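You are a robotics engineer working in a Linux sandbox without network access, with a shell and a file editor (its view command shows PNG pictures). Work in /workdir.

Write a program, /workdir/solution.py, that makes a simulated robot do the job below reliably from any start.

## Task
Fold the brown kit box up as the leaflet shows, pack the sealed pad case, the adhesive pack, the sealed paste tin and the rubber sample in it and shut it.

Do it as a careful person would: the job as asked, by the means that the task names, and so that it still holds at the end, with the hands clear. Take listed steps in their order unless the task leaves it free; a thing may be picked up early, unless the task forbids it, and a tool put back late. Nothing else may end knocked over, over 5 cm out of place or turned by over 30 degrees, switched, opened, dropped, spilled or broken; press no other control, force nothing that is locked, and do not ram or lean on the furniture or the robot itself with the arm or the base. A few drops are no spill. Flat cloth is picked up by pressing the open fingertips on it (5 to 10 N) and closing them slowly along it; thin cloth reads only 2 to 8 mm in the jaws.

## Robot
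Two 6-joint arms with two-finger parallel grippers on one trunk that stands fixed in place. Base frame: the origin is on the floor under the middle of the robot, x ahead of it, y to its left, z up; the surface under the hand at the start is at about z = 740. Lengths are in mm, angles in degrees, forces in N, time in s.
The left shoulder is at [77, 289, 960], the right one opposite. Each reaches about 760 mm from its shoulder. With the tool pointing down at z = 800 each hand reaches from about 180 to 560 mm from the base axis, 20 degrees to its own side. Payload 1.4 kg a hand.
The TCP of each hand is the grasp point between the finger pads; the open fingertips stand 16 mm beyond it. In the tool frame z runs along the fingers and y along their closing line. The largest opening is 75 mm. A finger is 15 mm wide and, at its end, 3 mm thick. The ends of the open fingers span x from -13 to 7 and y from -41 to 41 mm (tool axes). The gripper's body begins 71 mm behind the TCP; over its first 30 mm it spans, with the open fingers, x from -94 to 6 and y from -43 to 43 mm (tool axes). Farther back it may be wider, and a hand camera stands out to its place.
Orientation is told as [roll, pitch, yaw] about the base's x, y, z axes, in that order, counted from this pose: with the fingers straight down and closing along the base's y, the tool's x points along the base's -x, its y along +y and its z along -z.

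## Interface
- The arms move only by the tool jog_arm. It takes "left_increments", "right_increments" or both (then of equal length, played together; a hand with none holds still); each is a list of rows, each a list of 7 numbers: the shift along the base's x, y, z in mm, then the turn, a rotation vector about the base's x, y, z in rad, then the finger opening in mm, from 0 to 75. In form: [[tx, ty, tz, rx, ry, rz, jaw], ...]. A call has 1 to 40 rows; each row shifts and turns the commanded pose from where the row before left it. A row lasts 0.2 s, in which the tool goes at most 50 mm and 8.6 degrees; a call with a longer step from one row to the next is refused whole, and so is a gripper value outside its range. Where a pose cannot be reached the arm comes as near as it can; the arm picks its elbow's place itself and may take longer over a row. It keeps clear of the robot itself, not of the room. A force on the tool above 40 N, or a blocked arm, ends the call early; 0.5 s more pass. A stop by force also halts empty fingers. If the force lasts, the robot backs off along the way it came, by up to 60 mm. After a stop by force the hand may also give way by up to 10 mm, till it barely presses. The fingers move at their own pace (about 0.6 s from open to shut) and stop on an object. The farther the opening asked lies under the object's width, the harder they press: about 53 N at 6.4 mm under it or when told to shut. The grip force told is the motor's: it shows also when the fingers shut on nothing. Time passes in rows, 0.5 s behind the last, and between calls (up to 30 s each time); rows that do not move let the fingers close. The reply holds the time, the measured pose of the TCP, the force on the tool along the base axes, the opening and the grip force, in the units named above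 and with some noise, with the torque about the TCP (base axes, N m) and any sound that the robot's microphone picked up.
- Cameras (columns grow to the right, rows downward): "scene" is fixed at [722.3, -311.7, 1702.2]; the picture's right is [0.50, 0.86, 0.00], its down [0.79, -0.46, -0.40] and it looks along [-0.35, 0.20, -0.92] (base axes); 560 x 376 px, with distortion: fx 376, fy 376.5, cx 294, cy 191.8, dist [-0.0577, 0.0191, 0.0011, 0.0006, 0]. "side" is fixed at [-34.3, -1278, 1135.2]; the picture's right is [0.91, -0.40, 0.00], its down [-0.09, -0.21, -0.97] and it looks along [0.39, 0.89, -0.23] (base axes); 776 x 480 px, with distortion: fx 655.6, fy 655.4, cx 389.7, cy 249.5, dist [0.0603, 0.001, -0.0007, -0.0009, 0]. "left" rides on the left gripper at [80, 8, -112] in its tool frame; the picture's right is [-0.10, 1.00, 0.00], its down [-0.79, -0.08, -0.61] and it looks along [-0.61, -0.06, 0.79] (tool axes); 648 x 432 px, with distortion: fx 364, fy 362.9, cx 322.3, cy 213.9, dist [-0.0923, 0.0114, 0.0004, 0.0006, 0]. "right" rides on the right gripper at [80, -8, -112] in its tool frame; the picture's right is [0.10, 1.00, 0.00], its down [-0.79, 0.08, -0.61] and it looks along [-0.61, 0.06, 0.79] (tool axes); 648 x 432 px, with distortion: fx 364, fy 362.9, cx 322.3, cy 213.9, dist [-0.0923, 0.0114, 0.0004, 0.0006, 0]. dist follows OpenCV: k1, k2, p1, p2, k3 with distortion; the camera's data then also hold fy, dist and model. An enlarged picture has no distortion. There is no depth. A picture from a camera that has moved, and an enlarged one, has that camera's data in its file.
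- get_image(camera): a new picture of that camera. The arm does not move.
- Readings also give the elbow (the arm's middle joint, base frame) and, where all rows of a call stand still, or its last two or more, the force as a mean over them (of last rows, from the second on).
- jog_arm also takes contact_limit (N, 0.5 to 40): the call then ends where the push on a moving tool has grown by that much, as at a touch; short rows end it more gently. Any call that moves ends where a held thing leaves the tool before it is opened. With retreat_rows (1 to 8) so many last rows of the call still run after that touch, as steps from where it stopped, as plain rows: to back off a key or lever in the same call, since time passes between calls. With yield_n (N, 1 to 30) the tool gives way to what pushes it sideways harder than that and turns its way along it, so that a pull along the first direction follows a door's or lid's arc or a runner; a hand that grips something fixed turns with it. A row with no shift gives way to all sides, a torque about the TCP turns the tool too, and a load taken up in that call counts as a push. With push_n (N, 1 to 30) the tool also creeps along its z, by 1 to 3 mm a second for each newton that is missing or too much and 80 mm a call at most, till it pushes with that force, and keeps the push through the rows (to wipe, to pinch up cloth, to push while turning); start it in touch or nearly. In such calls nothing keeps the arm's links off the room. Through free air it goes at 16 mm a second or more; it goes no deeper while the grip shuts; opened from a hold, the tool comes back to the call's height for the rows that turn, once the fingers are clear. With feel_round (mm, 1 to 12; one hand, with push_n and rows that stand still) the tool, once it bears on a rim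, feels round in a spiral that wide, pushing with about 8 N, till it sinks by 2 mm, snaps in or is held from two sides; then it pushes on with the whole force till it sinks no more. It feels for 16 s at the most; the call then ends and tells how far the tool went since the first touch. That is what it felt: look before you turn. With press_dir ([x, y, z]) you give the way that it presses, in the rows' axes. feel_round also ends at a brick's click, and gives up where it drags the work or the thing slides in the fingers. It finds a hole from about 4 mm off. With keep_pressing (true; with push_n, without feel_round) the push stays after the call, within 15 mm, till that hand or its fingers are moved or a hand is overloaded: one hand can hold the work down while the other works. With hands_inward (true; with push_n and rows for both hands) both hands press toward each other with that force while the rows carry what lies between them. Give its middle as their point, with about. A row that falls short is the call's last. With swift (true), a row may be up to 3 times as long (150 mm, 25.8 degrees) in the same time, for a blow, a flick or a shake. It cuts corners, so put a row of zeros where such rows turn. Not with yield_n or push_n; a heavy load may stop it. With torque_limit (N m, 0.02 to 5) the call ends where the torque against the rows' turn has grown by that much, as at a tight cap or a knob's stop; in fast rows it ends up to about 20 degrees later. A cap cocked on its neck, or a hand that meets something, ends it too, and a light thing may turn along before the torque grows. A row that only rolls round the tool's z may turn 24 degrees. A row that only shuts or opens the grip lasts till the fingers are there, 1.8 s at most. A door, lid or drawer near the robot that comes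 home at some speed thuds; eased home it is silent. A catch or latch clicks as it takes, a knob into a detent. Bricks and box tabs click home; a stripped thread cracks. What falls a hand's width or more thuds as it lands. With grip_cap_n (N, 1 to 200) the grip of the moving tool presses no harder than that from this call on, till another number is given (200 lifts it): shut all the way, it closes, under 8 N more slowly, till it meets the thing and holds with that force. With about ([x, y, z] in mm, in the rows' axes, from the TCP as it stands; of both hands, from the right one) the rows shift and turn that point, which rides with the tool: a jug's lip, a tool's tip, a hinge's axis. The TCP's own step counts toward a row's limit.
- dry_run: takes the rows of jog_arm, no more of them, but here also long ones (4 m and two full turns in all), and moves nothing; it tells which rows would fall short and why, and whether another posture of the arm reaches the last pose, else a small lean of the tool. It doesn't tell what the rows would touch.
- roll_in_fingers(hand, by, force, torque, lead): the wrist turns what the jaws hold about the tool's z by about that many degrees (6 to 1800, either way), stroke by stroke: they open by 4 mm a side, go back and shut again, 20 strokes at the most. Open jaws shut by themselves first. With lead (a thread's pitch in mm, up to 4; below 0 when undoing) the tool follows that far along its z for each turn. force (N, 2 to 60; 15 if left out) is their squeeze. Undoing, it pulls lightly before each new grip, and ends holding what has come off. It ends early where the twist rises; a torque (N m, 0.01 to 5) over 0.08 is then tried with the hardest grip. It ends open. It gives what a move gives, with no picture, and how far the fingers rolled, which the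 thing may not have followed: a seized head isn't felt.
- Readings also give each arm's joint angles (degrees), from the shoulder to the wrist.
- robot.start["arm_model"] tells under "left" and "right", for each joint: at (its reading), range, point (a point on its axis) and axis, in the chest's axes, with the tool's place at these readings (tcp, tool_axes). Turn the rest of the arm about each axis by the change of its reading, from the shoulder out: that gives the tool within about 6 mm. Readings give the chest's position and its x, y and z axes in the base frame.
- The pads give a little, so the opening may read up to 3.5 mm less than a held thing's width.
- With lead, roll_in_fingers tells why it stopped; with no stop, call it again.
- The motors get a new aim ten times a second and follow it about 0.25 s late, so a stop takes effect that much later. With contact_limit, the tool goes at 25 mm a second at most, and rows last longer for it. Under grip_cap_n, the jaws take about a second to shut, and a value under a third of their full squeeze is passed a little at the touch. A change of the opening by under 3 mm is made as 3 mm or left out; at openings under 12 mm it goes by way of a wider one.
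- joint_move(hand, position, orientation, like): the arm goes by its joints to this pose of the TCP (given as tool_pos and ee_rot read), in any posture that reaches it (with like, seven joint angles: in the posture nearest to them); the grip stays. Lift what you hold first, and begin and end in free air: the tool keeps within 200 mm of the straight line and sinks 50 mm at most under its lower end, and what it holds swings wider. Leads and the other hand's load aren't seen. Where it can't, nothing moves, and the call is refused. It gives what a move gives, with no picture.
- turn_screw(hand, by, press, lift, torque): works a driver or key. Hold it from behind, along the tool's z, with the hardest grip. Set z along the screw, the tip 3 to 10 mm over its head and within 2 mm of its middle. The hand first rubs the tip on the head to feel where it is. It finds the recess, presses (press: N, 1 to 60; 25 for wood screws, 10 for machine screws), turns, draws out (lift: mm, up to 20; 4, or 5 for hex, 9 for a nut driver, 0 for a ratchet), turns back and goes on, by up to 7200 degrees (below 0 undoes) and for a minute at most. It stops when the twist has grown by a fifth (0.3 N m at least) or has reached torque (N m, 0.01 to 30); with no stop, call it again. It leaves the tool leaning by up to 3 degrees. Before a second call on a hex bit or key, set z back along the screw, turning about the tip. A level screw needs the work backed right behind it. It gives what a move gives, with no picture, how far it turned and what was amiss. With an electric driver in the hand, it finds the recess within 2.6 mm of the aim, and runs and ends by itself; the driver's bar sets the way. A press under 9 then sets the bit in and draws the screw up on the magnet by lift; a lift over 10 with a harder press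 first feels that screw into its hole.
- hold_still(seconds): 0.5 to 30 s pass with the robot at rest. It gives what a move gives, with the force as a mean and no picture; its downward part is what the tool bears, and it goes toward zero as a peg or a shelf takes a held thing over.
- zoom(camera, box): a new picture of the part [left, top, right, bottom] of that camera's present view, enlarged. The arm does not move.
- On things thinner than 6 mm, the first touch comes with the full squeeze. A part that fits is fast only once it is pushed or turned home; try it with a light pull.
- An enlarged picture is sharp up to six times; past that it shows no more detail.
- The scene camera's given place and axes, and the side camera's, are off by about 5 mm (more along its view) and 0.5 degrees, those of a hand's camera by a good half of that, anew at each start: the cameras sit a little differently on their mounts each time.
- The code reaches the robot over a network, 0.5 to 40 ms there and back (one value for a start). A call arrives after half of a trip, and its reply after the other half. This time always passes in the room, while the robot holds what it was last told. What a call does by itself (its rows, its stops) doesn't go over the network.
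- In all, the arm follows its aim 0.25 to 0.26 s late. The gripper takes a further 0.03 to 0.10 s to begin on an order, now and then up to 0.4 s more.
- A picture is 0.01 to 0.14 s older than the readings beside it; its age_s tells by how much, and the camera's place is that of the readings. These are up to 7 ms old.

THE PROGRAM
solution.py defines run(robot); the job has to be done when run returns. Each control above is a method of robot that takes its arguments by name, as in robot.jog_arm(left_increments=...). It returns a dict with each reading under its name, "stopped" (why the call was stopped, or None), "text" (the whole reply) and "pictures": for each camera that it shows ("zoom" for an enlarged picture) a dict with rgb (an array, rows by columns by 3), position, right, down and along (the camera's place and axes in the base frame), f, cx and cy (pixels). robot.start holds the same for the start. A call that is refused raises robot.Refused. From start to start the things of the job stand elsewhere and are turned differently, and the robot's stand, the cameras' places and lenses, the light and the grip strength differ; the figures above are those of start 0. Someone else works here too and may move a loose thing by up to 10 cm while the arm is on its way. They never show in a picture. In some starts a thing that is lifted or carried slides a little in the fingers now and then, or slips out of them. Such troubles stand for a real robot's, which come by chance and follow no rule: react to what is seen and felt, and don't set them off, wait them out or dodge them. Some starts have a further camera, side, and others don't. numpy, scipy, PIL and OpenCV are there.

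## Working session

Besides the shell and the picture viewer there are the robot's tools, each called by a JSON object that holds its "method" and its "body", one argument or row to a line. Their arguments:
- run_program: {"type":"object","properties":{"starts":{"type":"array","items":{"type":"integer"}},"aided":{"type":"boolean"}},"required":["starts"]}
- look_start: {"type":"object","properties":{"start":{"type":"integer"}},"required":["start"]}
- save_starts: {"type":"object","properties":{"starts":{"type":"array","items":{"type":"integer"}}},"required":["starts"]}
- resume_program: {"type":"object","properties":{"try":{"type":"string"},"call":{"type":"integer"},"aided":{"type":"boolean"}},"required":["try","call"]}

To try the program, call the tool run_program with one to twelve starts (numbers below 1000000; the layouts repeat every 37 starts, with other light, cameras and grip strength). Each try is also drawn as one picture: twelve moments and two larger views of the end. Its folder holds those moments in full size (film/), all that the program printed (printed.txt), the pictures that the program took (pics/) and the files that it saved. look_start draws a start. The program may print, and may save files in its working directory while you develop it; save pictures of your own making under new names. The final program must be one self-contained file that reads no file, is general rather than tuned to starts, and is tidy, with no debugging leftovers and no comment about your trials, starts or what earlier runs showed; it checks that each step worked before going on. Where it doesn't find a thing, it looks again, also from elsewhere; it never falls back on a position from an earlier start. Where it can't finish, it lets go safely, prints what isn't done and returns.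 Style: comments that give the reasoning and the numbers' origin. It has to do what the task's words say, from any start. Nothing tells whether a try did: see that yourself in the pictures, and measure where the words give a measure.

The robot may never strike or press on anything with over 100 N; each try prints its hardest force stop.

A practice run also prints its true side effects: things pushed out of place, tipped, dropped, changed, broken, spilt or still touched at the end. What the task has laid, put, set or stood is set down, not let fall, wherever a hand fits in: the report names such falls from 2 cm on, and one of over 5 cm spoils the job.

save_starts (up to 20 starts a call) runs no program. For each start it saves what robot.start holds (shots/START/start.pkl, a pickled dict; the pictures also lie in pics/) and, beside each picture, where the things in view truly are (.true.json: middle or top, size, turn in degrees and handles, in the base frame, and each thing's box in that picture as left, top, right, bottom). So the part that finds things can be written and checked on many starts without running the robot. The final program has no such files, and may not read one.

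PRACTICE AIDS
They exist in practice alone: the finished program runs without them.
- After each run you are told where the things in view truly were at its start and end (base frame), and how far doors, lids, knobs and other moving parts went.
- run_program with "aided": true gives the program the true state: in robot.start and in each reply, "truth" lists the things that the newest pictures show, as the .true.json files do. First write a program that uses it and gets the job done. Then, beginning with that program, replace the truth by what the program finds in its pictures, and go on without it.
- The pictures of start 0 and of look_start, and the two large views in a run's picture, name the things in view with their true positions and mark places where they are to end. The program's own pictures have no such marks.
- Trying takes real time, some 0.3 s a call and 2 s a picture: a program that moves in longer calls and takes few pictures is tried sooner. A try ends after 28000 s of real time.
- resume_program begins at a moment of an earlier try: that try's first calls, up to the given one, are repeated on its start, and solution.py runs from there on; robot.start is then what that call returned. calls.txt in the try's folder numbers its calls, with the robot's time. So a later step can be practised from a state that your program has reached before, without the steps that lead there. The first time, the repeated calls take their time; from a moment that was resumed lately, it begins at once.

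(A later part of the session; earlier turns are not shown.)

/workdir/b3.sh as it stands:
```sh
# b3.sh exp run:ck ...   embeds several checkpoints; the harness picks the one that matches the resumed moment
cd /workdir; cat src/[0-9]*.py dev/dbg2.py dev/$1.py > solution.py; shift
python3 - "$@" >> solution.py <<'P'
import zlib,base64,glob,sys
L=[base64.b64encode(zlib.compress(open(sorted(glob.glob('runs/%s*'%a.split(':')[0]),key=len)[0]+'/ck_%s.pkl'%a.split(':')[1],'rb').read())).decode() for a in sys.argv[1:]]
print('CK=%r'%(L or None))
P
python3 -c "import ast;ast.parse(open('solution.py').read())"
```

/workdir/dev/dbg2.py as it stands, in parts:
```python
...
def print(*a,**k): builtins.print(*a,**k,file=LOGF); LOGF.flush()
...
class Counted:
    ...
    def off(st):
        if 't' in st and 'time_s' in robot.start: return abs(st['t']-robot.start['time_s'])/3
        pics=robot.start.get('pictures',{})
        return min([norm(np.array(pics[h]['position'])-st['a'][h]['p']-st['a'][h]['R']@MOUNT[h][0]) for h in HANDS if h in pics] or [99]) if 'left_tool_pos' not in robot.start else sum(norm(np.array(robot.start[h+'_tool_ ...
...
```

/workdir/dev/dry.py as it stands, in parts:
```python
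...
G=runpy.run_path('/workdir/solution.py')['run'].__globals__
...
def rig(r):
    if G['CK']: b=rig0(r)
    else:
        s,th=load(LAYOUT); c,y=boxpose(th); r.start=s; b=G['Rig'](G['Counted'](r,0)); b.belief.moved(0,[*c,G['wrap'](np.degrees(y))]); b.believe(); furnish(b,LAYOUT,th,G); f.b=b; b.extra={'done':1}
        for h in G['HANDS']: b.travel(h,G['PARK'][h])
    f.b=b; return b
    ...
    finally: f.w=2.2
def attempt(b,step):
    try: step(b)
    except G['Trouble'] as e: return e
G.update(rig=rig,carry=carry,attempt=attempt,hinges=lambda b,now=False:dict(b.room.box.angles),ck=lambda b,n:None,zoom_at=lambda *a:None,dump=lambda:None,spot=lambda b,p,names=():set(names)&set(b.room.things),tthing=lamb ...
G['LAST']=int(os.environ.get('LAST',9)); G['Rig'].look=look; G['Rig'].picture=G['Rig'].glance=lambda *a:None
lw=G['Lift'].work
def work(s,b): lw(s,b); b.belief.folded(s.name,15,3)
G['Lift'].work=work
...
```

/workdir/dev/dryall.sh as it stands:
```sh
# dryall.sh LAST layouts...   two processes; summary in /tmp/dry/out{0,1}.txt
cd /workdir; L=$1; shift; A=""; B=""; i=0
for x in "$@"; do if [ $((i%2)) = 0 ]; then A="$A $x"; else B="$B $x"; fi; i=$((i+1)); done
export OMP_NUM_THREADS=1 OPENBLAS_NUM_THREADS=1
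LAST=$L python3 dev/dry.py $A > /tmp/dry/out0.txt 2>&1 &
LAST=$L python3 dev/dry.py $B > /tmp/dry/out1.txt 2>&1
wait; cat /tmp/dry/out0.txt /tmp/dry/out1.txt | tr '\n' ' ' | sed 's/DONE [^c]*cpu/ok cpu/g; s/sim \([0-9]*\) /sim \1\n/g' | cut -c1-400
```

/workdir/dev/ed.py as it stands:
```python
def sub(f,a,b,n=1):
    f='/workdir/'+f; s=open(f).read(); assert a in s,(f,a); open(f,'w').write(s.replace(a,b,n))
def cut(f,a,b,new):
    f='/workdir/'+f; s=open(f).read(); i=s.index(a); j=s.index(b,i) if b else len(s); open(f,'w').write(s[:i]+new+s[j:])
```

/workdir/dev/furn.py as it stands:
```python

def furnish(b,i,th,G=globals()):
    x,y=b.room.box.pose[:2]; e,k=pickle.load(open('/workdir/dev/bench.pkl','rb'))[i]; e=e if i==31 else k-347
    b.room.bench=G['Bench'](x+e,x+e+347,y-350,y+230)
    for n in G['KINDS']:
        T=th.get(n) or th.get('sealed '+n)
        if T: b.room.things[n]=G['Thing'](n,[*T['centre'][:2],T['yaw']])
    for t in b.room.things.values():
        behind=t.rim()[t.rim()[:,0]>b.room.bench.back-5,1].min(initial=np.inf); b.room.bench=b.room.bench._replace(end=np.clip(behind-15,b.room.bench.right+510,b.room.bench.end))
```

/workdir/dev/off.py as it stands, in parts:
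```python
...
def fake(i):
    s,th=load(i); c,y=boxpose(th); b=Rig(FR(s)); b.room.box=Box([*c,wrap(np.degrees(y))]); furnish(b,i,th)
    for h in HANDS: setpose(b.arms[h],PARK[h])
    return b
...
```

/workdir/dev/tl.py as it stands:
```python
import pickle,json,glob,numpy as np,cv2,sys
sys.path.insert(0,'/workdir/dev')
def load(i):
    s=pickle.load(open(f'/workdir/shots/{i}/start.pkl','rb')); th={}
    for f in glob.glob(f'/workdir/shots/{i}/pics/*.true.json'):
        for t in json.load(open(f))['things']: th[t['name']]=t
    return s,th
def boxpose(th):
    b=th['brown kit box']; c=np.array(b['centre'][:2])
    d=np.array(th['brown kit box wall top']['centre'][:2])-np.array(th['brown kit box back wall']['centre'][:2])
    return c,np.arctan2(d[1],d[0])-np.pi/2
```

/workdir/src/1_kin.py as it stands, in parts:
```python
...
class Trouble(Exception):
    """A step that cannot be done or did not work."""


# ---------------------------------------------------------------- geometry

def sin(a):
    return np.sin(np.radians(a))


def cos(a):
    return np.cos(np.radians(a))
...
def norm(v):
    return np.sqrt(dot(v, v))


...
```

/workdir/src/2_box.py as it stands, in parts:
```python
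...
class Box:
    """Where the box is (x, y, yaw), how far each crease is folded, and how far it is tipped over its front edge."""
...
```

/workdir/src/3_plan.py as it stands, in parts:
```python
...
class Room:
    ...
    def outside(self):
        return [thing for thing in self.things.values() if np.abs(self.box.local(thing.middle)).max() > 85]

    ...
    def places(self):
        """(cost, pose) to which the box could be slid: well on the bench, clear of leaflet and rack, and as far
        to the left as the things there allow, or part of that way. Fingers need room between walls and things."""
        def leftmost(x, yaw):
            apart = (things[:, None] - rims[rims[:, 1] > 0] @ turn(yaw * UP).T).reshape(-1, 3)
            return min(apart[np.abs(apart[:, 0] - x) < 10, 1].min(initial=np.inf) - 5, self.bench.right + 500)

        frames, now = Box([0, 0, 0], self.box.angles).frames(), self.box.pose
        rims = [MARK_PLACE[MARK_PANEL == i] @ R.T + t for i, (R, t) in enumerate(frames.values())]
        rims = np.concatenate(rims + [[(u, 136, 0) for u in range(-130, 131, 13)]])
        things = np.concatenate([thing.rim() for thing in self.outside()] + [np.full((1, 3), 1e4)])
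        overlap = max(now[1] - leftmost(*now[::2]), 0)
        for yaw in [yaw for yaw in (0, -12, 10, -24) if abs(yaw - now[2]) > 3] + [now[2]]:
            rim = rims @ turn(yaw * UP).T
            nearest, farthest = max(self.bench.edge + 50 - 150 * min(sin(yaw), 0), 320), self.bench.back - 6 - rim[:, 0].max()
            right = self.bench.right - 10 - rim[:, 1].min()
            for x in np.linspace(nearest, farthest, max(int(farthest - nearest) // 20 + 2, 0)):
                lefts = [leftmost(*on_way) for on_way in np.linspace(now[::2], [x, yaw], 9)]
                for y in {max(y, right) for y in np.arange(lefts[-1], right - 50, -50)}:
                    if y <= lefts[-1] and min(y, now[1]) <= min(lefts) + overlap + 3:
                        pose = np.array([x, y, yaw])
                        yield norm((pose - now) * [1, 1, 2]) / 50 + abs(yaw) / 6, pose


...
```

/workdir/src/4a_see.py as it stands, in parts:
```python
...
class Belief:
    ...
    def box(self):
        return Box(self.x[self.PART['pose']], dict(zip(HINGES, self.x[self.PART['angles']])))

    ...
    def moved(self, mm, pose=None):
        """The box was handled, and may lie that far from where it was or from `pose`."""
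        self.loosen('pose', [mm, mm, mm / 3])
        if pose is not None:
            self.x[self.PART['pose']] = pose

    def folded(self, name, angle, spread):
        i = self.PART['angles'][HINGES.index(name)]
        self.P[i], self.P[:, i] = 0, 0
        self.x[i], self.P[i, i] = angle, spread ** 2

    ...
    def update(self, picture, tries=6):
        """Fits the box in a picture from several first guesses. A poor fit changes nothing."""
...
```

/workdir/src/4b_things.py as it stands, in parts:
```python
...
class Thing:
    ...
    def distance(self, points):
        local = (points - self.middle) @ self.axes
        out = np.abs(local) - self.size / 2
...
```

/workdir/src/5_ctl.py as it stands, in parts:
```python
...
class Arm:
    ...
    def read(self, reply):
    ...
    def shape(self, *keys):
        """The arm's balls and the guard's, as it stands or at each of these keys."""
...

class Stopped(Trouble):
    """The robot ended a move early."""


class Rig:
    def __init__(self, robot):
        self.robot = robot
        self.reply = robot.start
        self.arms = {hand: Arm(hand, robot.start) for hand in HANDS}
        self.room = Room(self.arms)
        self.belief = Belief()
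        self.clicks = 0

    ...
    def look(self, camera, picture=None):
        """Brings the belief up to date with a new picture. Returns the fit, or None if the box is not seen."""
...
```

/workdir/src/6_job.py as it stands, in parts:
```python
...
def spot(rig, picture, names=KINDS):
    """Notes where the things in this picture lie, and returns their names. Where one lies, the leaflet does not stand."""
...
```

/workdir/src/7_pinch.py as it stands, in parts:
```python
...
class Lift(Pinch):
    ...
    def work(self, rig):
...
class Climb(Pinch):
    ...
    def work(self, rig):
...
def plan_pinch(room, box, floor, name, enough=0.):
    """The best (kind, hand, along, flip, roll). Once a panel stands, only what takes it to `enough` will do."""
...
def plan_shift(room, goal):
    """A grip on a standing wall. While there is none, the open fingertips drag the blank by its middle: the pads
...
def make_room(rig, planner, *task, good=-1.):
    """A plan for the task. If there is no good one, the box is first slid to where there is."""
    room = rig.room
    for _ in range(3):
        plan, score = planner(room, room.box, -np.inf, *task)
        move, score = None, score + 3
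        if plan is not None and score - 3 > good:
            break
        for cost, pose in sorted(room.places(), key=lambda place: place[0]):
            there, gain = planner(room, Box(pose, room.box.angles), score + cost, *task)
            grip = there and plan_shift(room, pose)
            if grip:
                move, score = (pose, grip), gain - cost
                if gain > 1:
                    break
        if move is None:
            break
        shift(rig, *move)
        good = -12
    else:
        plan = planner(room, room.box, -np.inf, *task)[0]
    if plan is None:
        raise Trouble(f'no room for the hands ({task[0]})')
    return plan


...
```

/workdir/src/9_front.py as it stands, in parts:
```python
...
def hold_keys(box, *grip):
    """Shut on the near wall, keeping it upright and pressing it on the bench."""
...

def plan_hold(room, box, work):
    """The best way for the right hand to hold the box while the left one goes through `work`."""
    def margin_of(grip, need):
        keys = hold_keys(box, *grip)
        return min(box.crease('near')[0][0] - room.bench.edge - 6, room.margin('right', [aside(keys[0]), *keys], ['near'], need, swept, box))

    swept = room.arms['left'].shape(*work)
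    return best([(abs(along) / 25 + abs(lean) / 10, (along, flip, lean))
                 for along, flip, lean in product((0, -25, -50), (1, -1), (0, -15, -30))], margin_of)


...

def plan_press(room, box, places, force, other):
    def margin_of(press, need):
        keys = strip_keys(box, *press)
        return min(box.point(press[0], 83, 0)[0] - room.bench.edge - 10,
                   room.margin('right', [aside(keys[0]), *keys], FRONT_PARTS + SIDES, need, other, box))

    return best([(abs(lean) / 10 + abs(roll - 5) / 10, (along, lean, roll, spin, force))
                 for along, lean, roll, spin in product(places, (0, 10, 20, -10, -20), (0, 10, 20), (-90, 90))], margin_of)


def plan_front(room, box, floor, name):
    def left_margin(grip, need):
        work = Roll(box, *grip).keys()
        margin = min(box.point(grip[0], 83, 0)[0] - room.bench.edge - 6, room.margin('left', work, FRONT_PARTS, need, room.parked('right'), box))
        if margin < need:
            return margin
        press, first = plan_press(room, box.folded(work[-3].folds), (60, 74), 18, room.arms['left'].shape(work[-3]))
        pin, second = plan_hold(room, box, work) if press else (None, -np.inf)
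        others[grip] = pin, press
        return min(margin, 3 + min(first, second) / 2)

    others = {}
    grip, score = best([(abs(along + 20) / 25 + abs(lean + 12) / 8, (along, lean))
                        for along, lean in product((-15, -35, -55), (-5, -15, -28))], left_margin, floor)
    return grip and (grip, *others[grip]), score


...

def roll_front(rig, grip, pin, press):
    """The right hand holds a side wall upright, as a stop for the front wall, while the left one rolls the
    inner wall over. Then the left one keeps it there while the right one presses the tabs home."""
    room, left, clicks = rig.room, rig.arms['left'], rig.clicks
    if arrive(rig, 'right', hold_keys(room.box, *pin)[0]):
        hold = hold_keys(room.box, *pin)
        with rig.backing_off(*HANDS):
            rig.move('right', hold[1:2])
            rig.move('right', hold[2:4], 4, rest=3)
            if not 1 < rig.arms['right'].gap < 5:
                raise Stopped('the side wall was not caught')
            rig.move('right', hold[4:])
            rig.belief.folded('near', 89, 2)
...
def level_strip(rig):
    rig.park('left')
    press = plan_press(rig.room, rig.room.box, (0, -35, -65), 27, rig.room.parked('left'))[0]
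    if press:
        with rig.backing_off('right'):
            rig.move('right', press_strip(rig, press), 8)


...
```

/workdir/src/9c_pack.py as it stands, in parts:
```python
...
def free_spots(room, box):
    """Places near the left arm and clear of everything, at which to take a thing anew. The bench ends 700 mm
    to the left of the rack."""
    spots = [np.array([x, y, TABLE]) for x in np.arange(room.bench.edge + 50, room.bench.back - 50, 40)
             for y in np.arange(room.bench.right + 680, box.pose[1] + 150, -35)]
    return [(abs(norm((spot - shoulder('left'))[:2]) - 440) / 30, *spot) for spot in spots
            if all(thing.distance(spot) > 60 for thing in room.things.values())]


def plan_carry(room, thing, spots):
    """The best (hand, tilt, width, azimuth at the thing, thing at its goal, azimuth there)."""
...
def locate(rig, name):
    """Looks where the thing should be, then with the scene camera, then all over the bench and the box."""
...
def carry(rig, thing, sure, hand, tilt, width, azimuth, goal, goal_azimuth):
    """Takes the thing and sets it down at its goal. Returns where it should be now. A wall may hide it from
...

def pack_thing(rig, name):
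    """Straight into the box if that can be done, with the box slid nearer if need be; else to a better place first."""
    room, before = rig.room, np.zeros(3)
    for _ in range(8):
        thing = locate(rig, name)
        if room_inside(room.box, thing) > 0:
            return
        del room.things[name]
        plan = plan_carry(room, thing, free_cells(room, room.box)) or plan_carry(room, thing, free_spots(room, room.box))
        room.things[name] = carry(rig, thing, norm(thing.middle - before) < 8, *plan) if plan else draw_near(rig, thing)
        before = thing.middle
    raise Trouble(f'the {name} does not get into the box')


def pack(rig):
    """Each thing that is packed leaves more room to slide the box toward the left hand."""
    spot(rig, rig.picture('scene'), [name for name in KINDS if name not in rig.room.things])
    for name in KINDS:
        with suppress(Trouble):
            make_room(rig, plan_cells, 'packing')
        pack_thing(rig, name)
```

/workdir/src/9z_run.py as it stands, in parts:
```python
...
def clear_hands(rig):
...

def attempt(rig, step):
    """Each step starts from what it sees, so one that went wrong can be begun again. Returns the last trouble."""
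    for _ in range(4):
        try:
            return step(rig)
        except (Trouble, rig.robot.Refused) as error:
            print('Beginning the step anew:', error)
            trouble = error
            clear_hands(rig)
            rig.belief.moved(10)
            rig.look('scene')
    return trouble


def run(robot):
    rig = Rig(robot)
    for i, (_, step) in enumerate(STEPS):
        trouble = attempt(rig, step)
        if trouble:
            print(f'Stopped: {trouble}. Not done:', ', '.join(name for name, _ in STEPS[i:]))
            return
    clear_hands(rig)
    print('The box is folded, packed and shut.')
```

```bash
cd /workdir; cat > /tmp/e3.py <<'E'
exec(open('/workdir/dev/ed.py').read())
f='src/3_plan.py'
sub(f,"""                for y in {max(y, right) for y in np.arange(lefts[-1], right - 50, -50)}:
                    if y <= lefts[-1] and min(y, now[1]) <= min(lefts) + overlap + 3:
                        pose = np.array([x, y, yaw])
                        yield norm((pose - now) * [1, 1, 2]) / 50 + abs(yaw) / 6, pose
""","""                for y in {min(max(y, right), lefts[-1]) for y in np.arange(lefts[-1], right - 50, -50)}:
                    if y > right - 15 and min(y, now[1]) <= min(lefts) + overlap + 3:
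                        pose = np.array([x, y, yaw])
                        yield norm((pose - now) * [1, 1, 2]) / 50 + abs(yaw) / 6 + max(right - y, 0) / 4, pose
""")
sub('src/1_kin.py','''    """A step that cannot be done or did not work."""
''','''    """A step that cannot be done or did not work."""


class Stopped(Trouble):
    """A move was ended early."""


class NoRoom(Trouble):
    """Wherever the box is slid, the hands do not fit."""
''')
cut('src/5_ctl.py',"class Stopped(","class Rig:","")
sub('src/7_pinch.py',"raise Trouble(f'no room for","raise NoRoom(f'no room for")
f='src/9c_pack.py'
sub(f,"with suppress(Trouble):\n            make_room","with suppress(NoRoom):\n            make_room")
sub(f,"def pack_thing(",'''def put_aside(rig):
    """Carries one of the things that lie closest to the blank farther off."""
    room = rig.room
    for name in [thing.name for thing in sorted(room.outside(), key=lambda thing: thing.middle[1])]:
        thing = locate(rig, name)
        del room.things[name]
        plan = plan_carry(room, thing, [spot for spot in free_spots(room, room.box) if spot[2] > thing.middle[1] + 40])
        room.things[name] = carry(rig, thing, True, *plan) if plan else thing
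        if plan:
            return


def pack_thing(''')
sub(f,"if all(thing.distance(spot) > 60 for","if all(thing.distance(spot) > 50 for")
f='src/9z_run.py'
cut(f,"def attempt(","def run(",'''def attempt(rig, step):
    """Each step starts from what it sees, so one that went wrong can be begun again. Returns the last trouble."""
    trouble = None
    for _ in range(4):
        try:
            if isinstance(trouble, NoRoom):
                put_aside(rig)
            return step(rig)
        except (Trouble, rig.robot.Refused) as error:
            print('Beginning the step anew:', error)
            trouble = error
            clear_hands(rig)
            rig.belief.moved(10)
            rig.look('scene')
    return trouble


''')
f='src/9_front.py'
sub(f,"def plan_hold(room, box, work):","def plan_hold(room, box, floor, work):")
sub(f,"product((0, -25, -50), (1, -1), (0, -15, -30))], margin_of)","product((0, -25, -50), (1, -1), (0, -15, -30))], margin_of, floor)")
sub(f,"def plan_press(room, box, places, force, other):","def plan_press(room, box, floor, places, force, other):")
sub(f,"(0, 10, 20), (-90, 90))], margin_of)","(0, 10, 20), (-90, 90))], margin_of, floor)")
cut(f,"        press, first = plan_press(","    others = {}","""        least = 2 * need - 6 if need > -4 else -np.inf
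        hold, first = plan_hold(room, box, least, work)
        press, second = hold and plan_press(room, box.folded(work[-3].folds), least, (60, 74), 18, room.arms['left'].shape(work[-3])) or (None, 0)
        others[grip] = hold, press
        return min(margin, 3 + min(first, second) / 2) if press else -np.inf

""")
sub(f,"plan_press(rig.room, rig.room.box, (0, -35, -65)","plan_press(rig.room, rig.room.box, -np.inf, (0, -35, -65)")
sub(f,"def roll_front(rig, grip, pin, press):","def roll_front(rig, grip, holder, press):")
sub(f,"hold_keys(room.box, *pin)","hold_keys(room.box, *holder)",2)
cut('dev/dry.py',"def attempt(b,step):","G.update(","""def attempt(b,step):
    for i in range(3):
        try: return step(b)
        except G['NoRoom'] as e: err=e; print('[put_aside]',end=' '); G['put_aside'](b)
        except G['Trouble'] as e: return e
    return err
""")
E
python3 /tmp/e3.py; sed -n '/^def plan_front/,/^def press_strip/p' src/9_front.py; cat /tmp/dry/out0.txt /tmp/dry/out1.txt | sed 's/DONE.*/ok/;s/sim.*//' | tr '\n' ' '
```

```text
def plan_front(room, box, floor, name):
    def left_margin(grip, need):
        work = Roll(box, *grip).keys()
        margin = min(box.point(grip[0], 83, 0)[0] - room.bench.edge - 6, room.margin('left', work, FRONT_PARTS, need, room.parked('right'), box))
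        if margin < need:
            return margin
        least = 2 * need - 6 if need > -4 else -np.inf
        hold, first = plan_hold(room, box, least, work)
        press, second = hold and plan_press(room, box.folded(work[-3].folds), least, (60, 74), 18, room.arms['left'].shape(work[-3])) or (None, 0)
        others[grip] = hold, press
        return min(margin, 3 + min(first, second) / 2) if press else -np.inf

    others = {}
    grip, score = best([(abs(along + 20) / 25 + abs(lean + 12) / 8, (along, lean))
                        for along, lean in product((-15, -35, -55), (-5, -15, -28))], left_margin, floor)
    return grip and (grip, *others[grip]), score


def press_strip(rig, press):
1 ok    cpu 87  35 ok    cpu 124  2 ok    cpu 63  4 ok    cpu 123  6 ok    cpu 65  8 ok    cpu 70  10 ok    cpu 137  12 ok    cpu 74  15 ok    cpu 62  17 ok    cpu 367  13 ok    cpu 107  36 ok    cpu 148  3 ok    cpu 47  5 ok    cpu 69  7 ok    cpu 167  9 ok    cpu 149  11 ok    cpu 95  14 ok    cpu 83  16 ok    cpu 136  18 STOP roll the front wall over no room for the hands (front wall)    cpu 35  20 ok    cpu 134  
```

```bash
cd /workdir; cat > /tmp/e3.py <<'E'
exec(open('/workdir/dev/ed.py').read())
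f='src/9_front.py'
cut(f,"        least = 2 * need","        others[grip] = hold","""        hold, first = plan_hold(room, box, 2 * need - 6, work)
        if hold is None:
            return -np.inf
        press, second = plan_press(room, box.folded(work[-3].folds), 2 * need - 6, (60, 74), 18, room.arms['left'].shape(work[-3]))
""")
E
python3 /tmp/e3.py; ps aux | grep dry.py | head -3 | cut -c1-150; ls -lt /tmp/dry/log*.txt | head -4; tail -n 3 /tmp/dry/log19.txt /tmp/dry/log22.txt | cut -c1-200
```

```text
agent    13151  0.0  0.0   4320  2664 ?        S    09:54   0:00 grep dry.py
-rw-r--r-- 1 agent agent 5285 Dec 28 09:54 /tmp/dry/log22.txt
-rw-r--r-- 1 agent agent 4379 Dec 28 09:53 /tmp/dry/log19.txt
-rw-r--r-- 1 agent agent 5974 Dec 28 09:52 /tmp/dry/log17.txt
-rw-r--r-- 1 agent agent 5646 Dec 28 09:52 /tmp/dry/log20.txt
==> /tmp/dry/log19.txt <==
    l50 0,0,53 | l8 0,0,53 | l8 0,0,53 | r2 0,0,53 | r2 0,0,53 | l8 40,6,53 | l50 40,6,53 | l50 40,6,53 | => 40,8,53 d 0 0 0 t731
== raise the lid front=90 top=90 inner=90 back=40 lid=8 flap=53 near=90 nfe=90 nbe=94 nw=90 far=90 ffe=90 fbe=94 fw=88 [ 405. -179.    0.] [0. 0. 0.]
   no room at [ 405. -179.    0.] Bench(edge=np.float64(301.0), back=np.float64(648.0), right=np.float64(-587.0), end=np.float64(-7.0)) {'front': 90, 'top': 90, 'inner': 90, 'back': 40, 'lid': 8, 'fla

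==> /tmp/dry/log22.txt <==
carry rubber sample[464. 116. 148.] False left 25 40 -24 rubber sample[ 334. -160.  291.] 291 n438 [ 375. -121.   -1.]
    l66  | l66  | l40  | l40  | l40  | l40  | l40  | l50  | l50  | =>  d 0 0 0 t933
    true 0 -> 0 hoped [ 334. -160.  291.]
```

```bash
cd /workdir; pkill -f dry.py; sleep 1; sh b3.sh f1; (sh dev/dryall.sh 9 18 19 21 23 24 25 26 27 28 29 30 31 32 33 34 > /tmp/dry/all.txt 2>&1 &) ; sleep 575; cat /tmp/dry/out0.txt /tmp/dry/out1.txt | sed 's/DONE.*/ok/;s/sim.*//' | tr '\n' ' '
```

```text
18 ok    cpu 78  21 ok    cpu 103  24 ok    cpu 60  26 ok    cpu 104  28 ok    cpu 55  30 [put_aside] [put_aside] [put_aside] STOP raise the side walls no room for the hands (far)    cpu 11  32 ok    cpu 80  19 ok    cpu 120  23 ok    cpu 215  25 ok    cpu 146  
```

```bash
cd /workdir; cut -c1-200 /tmp/dry/log30.txt | head -8; cat > /tmp/t1.py <<'E'
exec(open('/workdir/dev/off.py').read())
b=fake(30); r=b.room; print(r.box.pose,np.array(r.bench),[(t.name[:3],t.pose.round()) for t in r.things.values()])
for c,p in sorted(r.places(),key=lambda x:x[0]):
    if abs(p[2]-r.box.pose[2])<3:
        g,s=plan_pinch(r,Box(p,r.box.angles),-np.inf,'far'); w=min(r.why,key=r.why.get)
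        print(p.round(),g and g[1:],round(s,1),w,plan_shift(r,p),min(r.why,key=r.why.get),round(min(r.why.values())))
E
python3 /tmp/t1.py | head -20
```

```text
   no room at [528. -64. -18.] Bench(edge=np.float64(351.0), back=np.float64(698.0), right=np.float64(-414.0), end=np.float64(166.0)) {}
carry paste tin[507. 148. 145.] True left 15 46 -49 paste tin[401. 266.   4.] 4 n3 [528. -64. -18.]
    l72  | l72  | l46  | l46  | l46  | l46  | l46  | l56  | l56  | =>  d 0 0 0 t29
    true 0 -> 0 hoped [401. 266.   4.]
   no room at [528. -64. -18.] Bench(edge=np.float64(351.0), back=np.float64(698.0), right=np.float64(-414.0), end=np.float64(166.0)) {}
carry pad case[622. 206. -58.] True left 35 46 -58 pad case[601. 266.   4.] 4 n19 [528. -64. -18.]
    l72  | l72  | l46  | l46  | l46  | l46  | l46  | l56  | l56  | =>  d 0 0 0 t59
    true 0 -> 0 hoped [601. 266.   4.]
[528.  -64.  -18.4] [ 351.  698. -414.  166.] [('pad', array([622., 206., -58.])), ('adh', array([506., 211.,  -1.])), ('pas', array([507., 148., 145.])), ('rub', array([418., 168., 150.]))]
[448. -71. -18.] None -inf joints ('floor', 0, -66, -30, 0, -30, 70) joints 60
[448. -73. -18.] None -inf joints ('floor', 0, -66, -30, 0, -30, 70) joints 60
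[466. -80. -18.] None -inf reach ('floor', 0, -66, -30, 0, -30, 70) joints 55
[483. -86. -18.] None -inf reach ('floor', 0, -66, -30, 0, -30, 70) joints 50
```

```bash
cd /workdir; sed -i 's/self.bench.edge + 50 - 150 \* min(sin(yaw), 0)/self.bench.edge + 50 - 70 * min(sin(yaw), 0)/' src/3_plan.py; python3 /tmp/t1.py | head; cat /tmp/dry/out0.txt /tmp/dry/out1.txt | sed 's/DONE.*/ok/;s/sim.*//' | tr '\n' ' '
```

```text
[528.  -64.  -18.4] [ 351.  698. -414.  166.] [('pad', array([622., 206., -58.])), ('adh', array([506., 211.,  -1.])), ('pas', array([507., 148., 145.])), ('rub', array([418., 168., 150.]))]
[442. -70. -18.] None -inf joints ('floor', 0, -66, -30, 0, -30, 70) joints 61
[442. -73. -18.] None -inf joints ('floor', 0, -66, -30, 0, -30, 70) joints 62
[423. -69. -18.] ('right', 60, -1, 40) 6.8 reach ('floor', 0, -66, -30, 0, -30, 70) lid 62
[423. -73. -18.] ('right', 60, -1, 40) 6.8 reach ('floor', 0, -66, -30, 0, -30, 70) lid 62
[461. -77. -18.] None -inf reach ('floor', 0, -66, -30, 0, -30, 70) joints 57
[480. -86. -18.] None -inf reach ('floor', 0, -66, -30, 0, -30, 70) joints 51
18 ok    cpu 78  21 ok    cpu 103  24 ok    cpu 60  26 ok    cpu 104  28 ok    cpu 55  30 [put_aside] [put_aside] [put_aside] STOP raise the side walls no room for the hands (far)    cpu 11  32 ok    cpu 80  34 ok    cpu 153  19 ok    cpu 120  23 ok    cpu 215  25 ok    cpu 146  27 ok    cpu 198  29 ok    cpu 68  
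```

```bash
cd /workdir; sleep 100; cat /tmp/dry/out1.txt /tmp/dry/out0.txt | sed 's/DONE.*/ok/;s/sim.*//' | tr '\n' ' ' | grep -o '3[13] [a-zA-Z]*'; pkill -f dry.py; sh b3.sh f1; cp -r src old/src_1010
```

```text
31 ok
```

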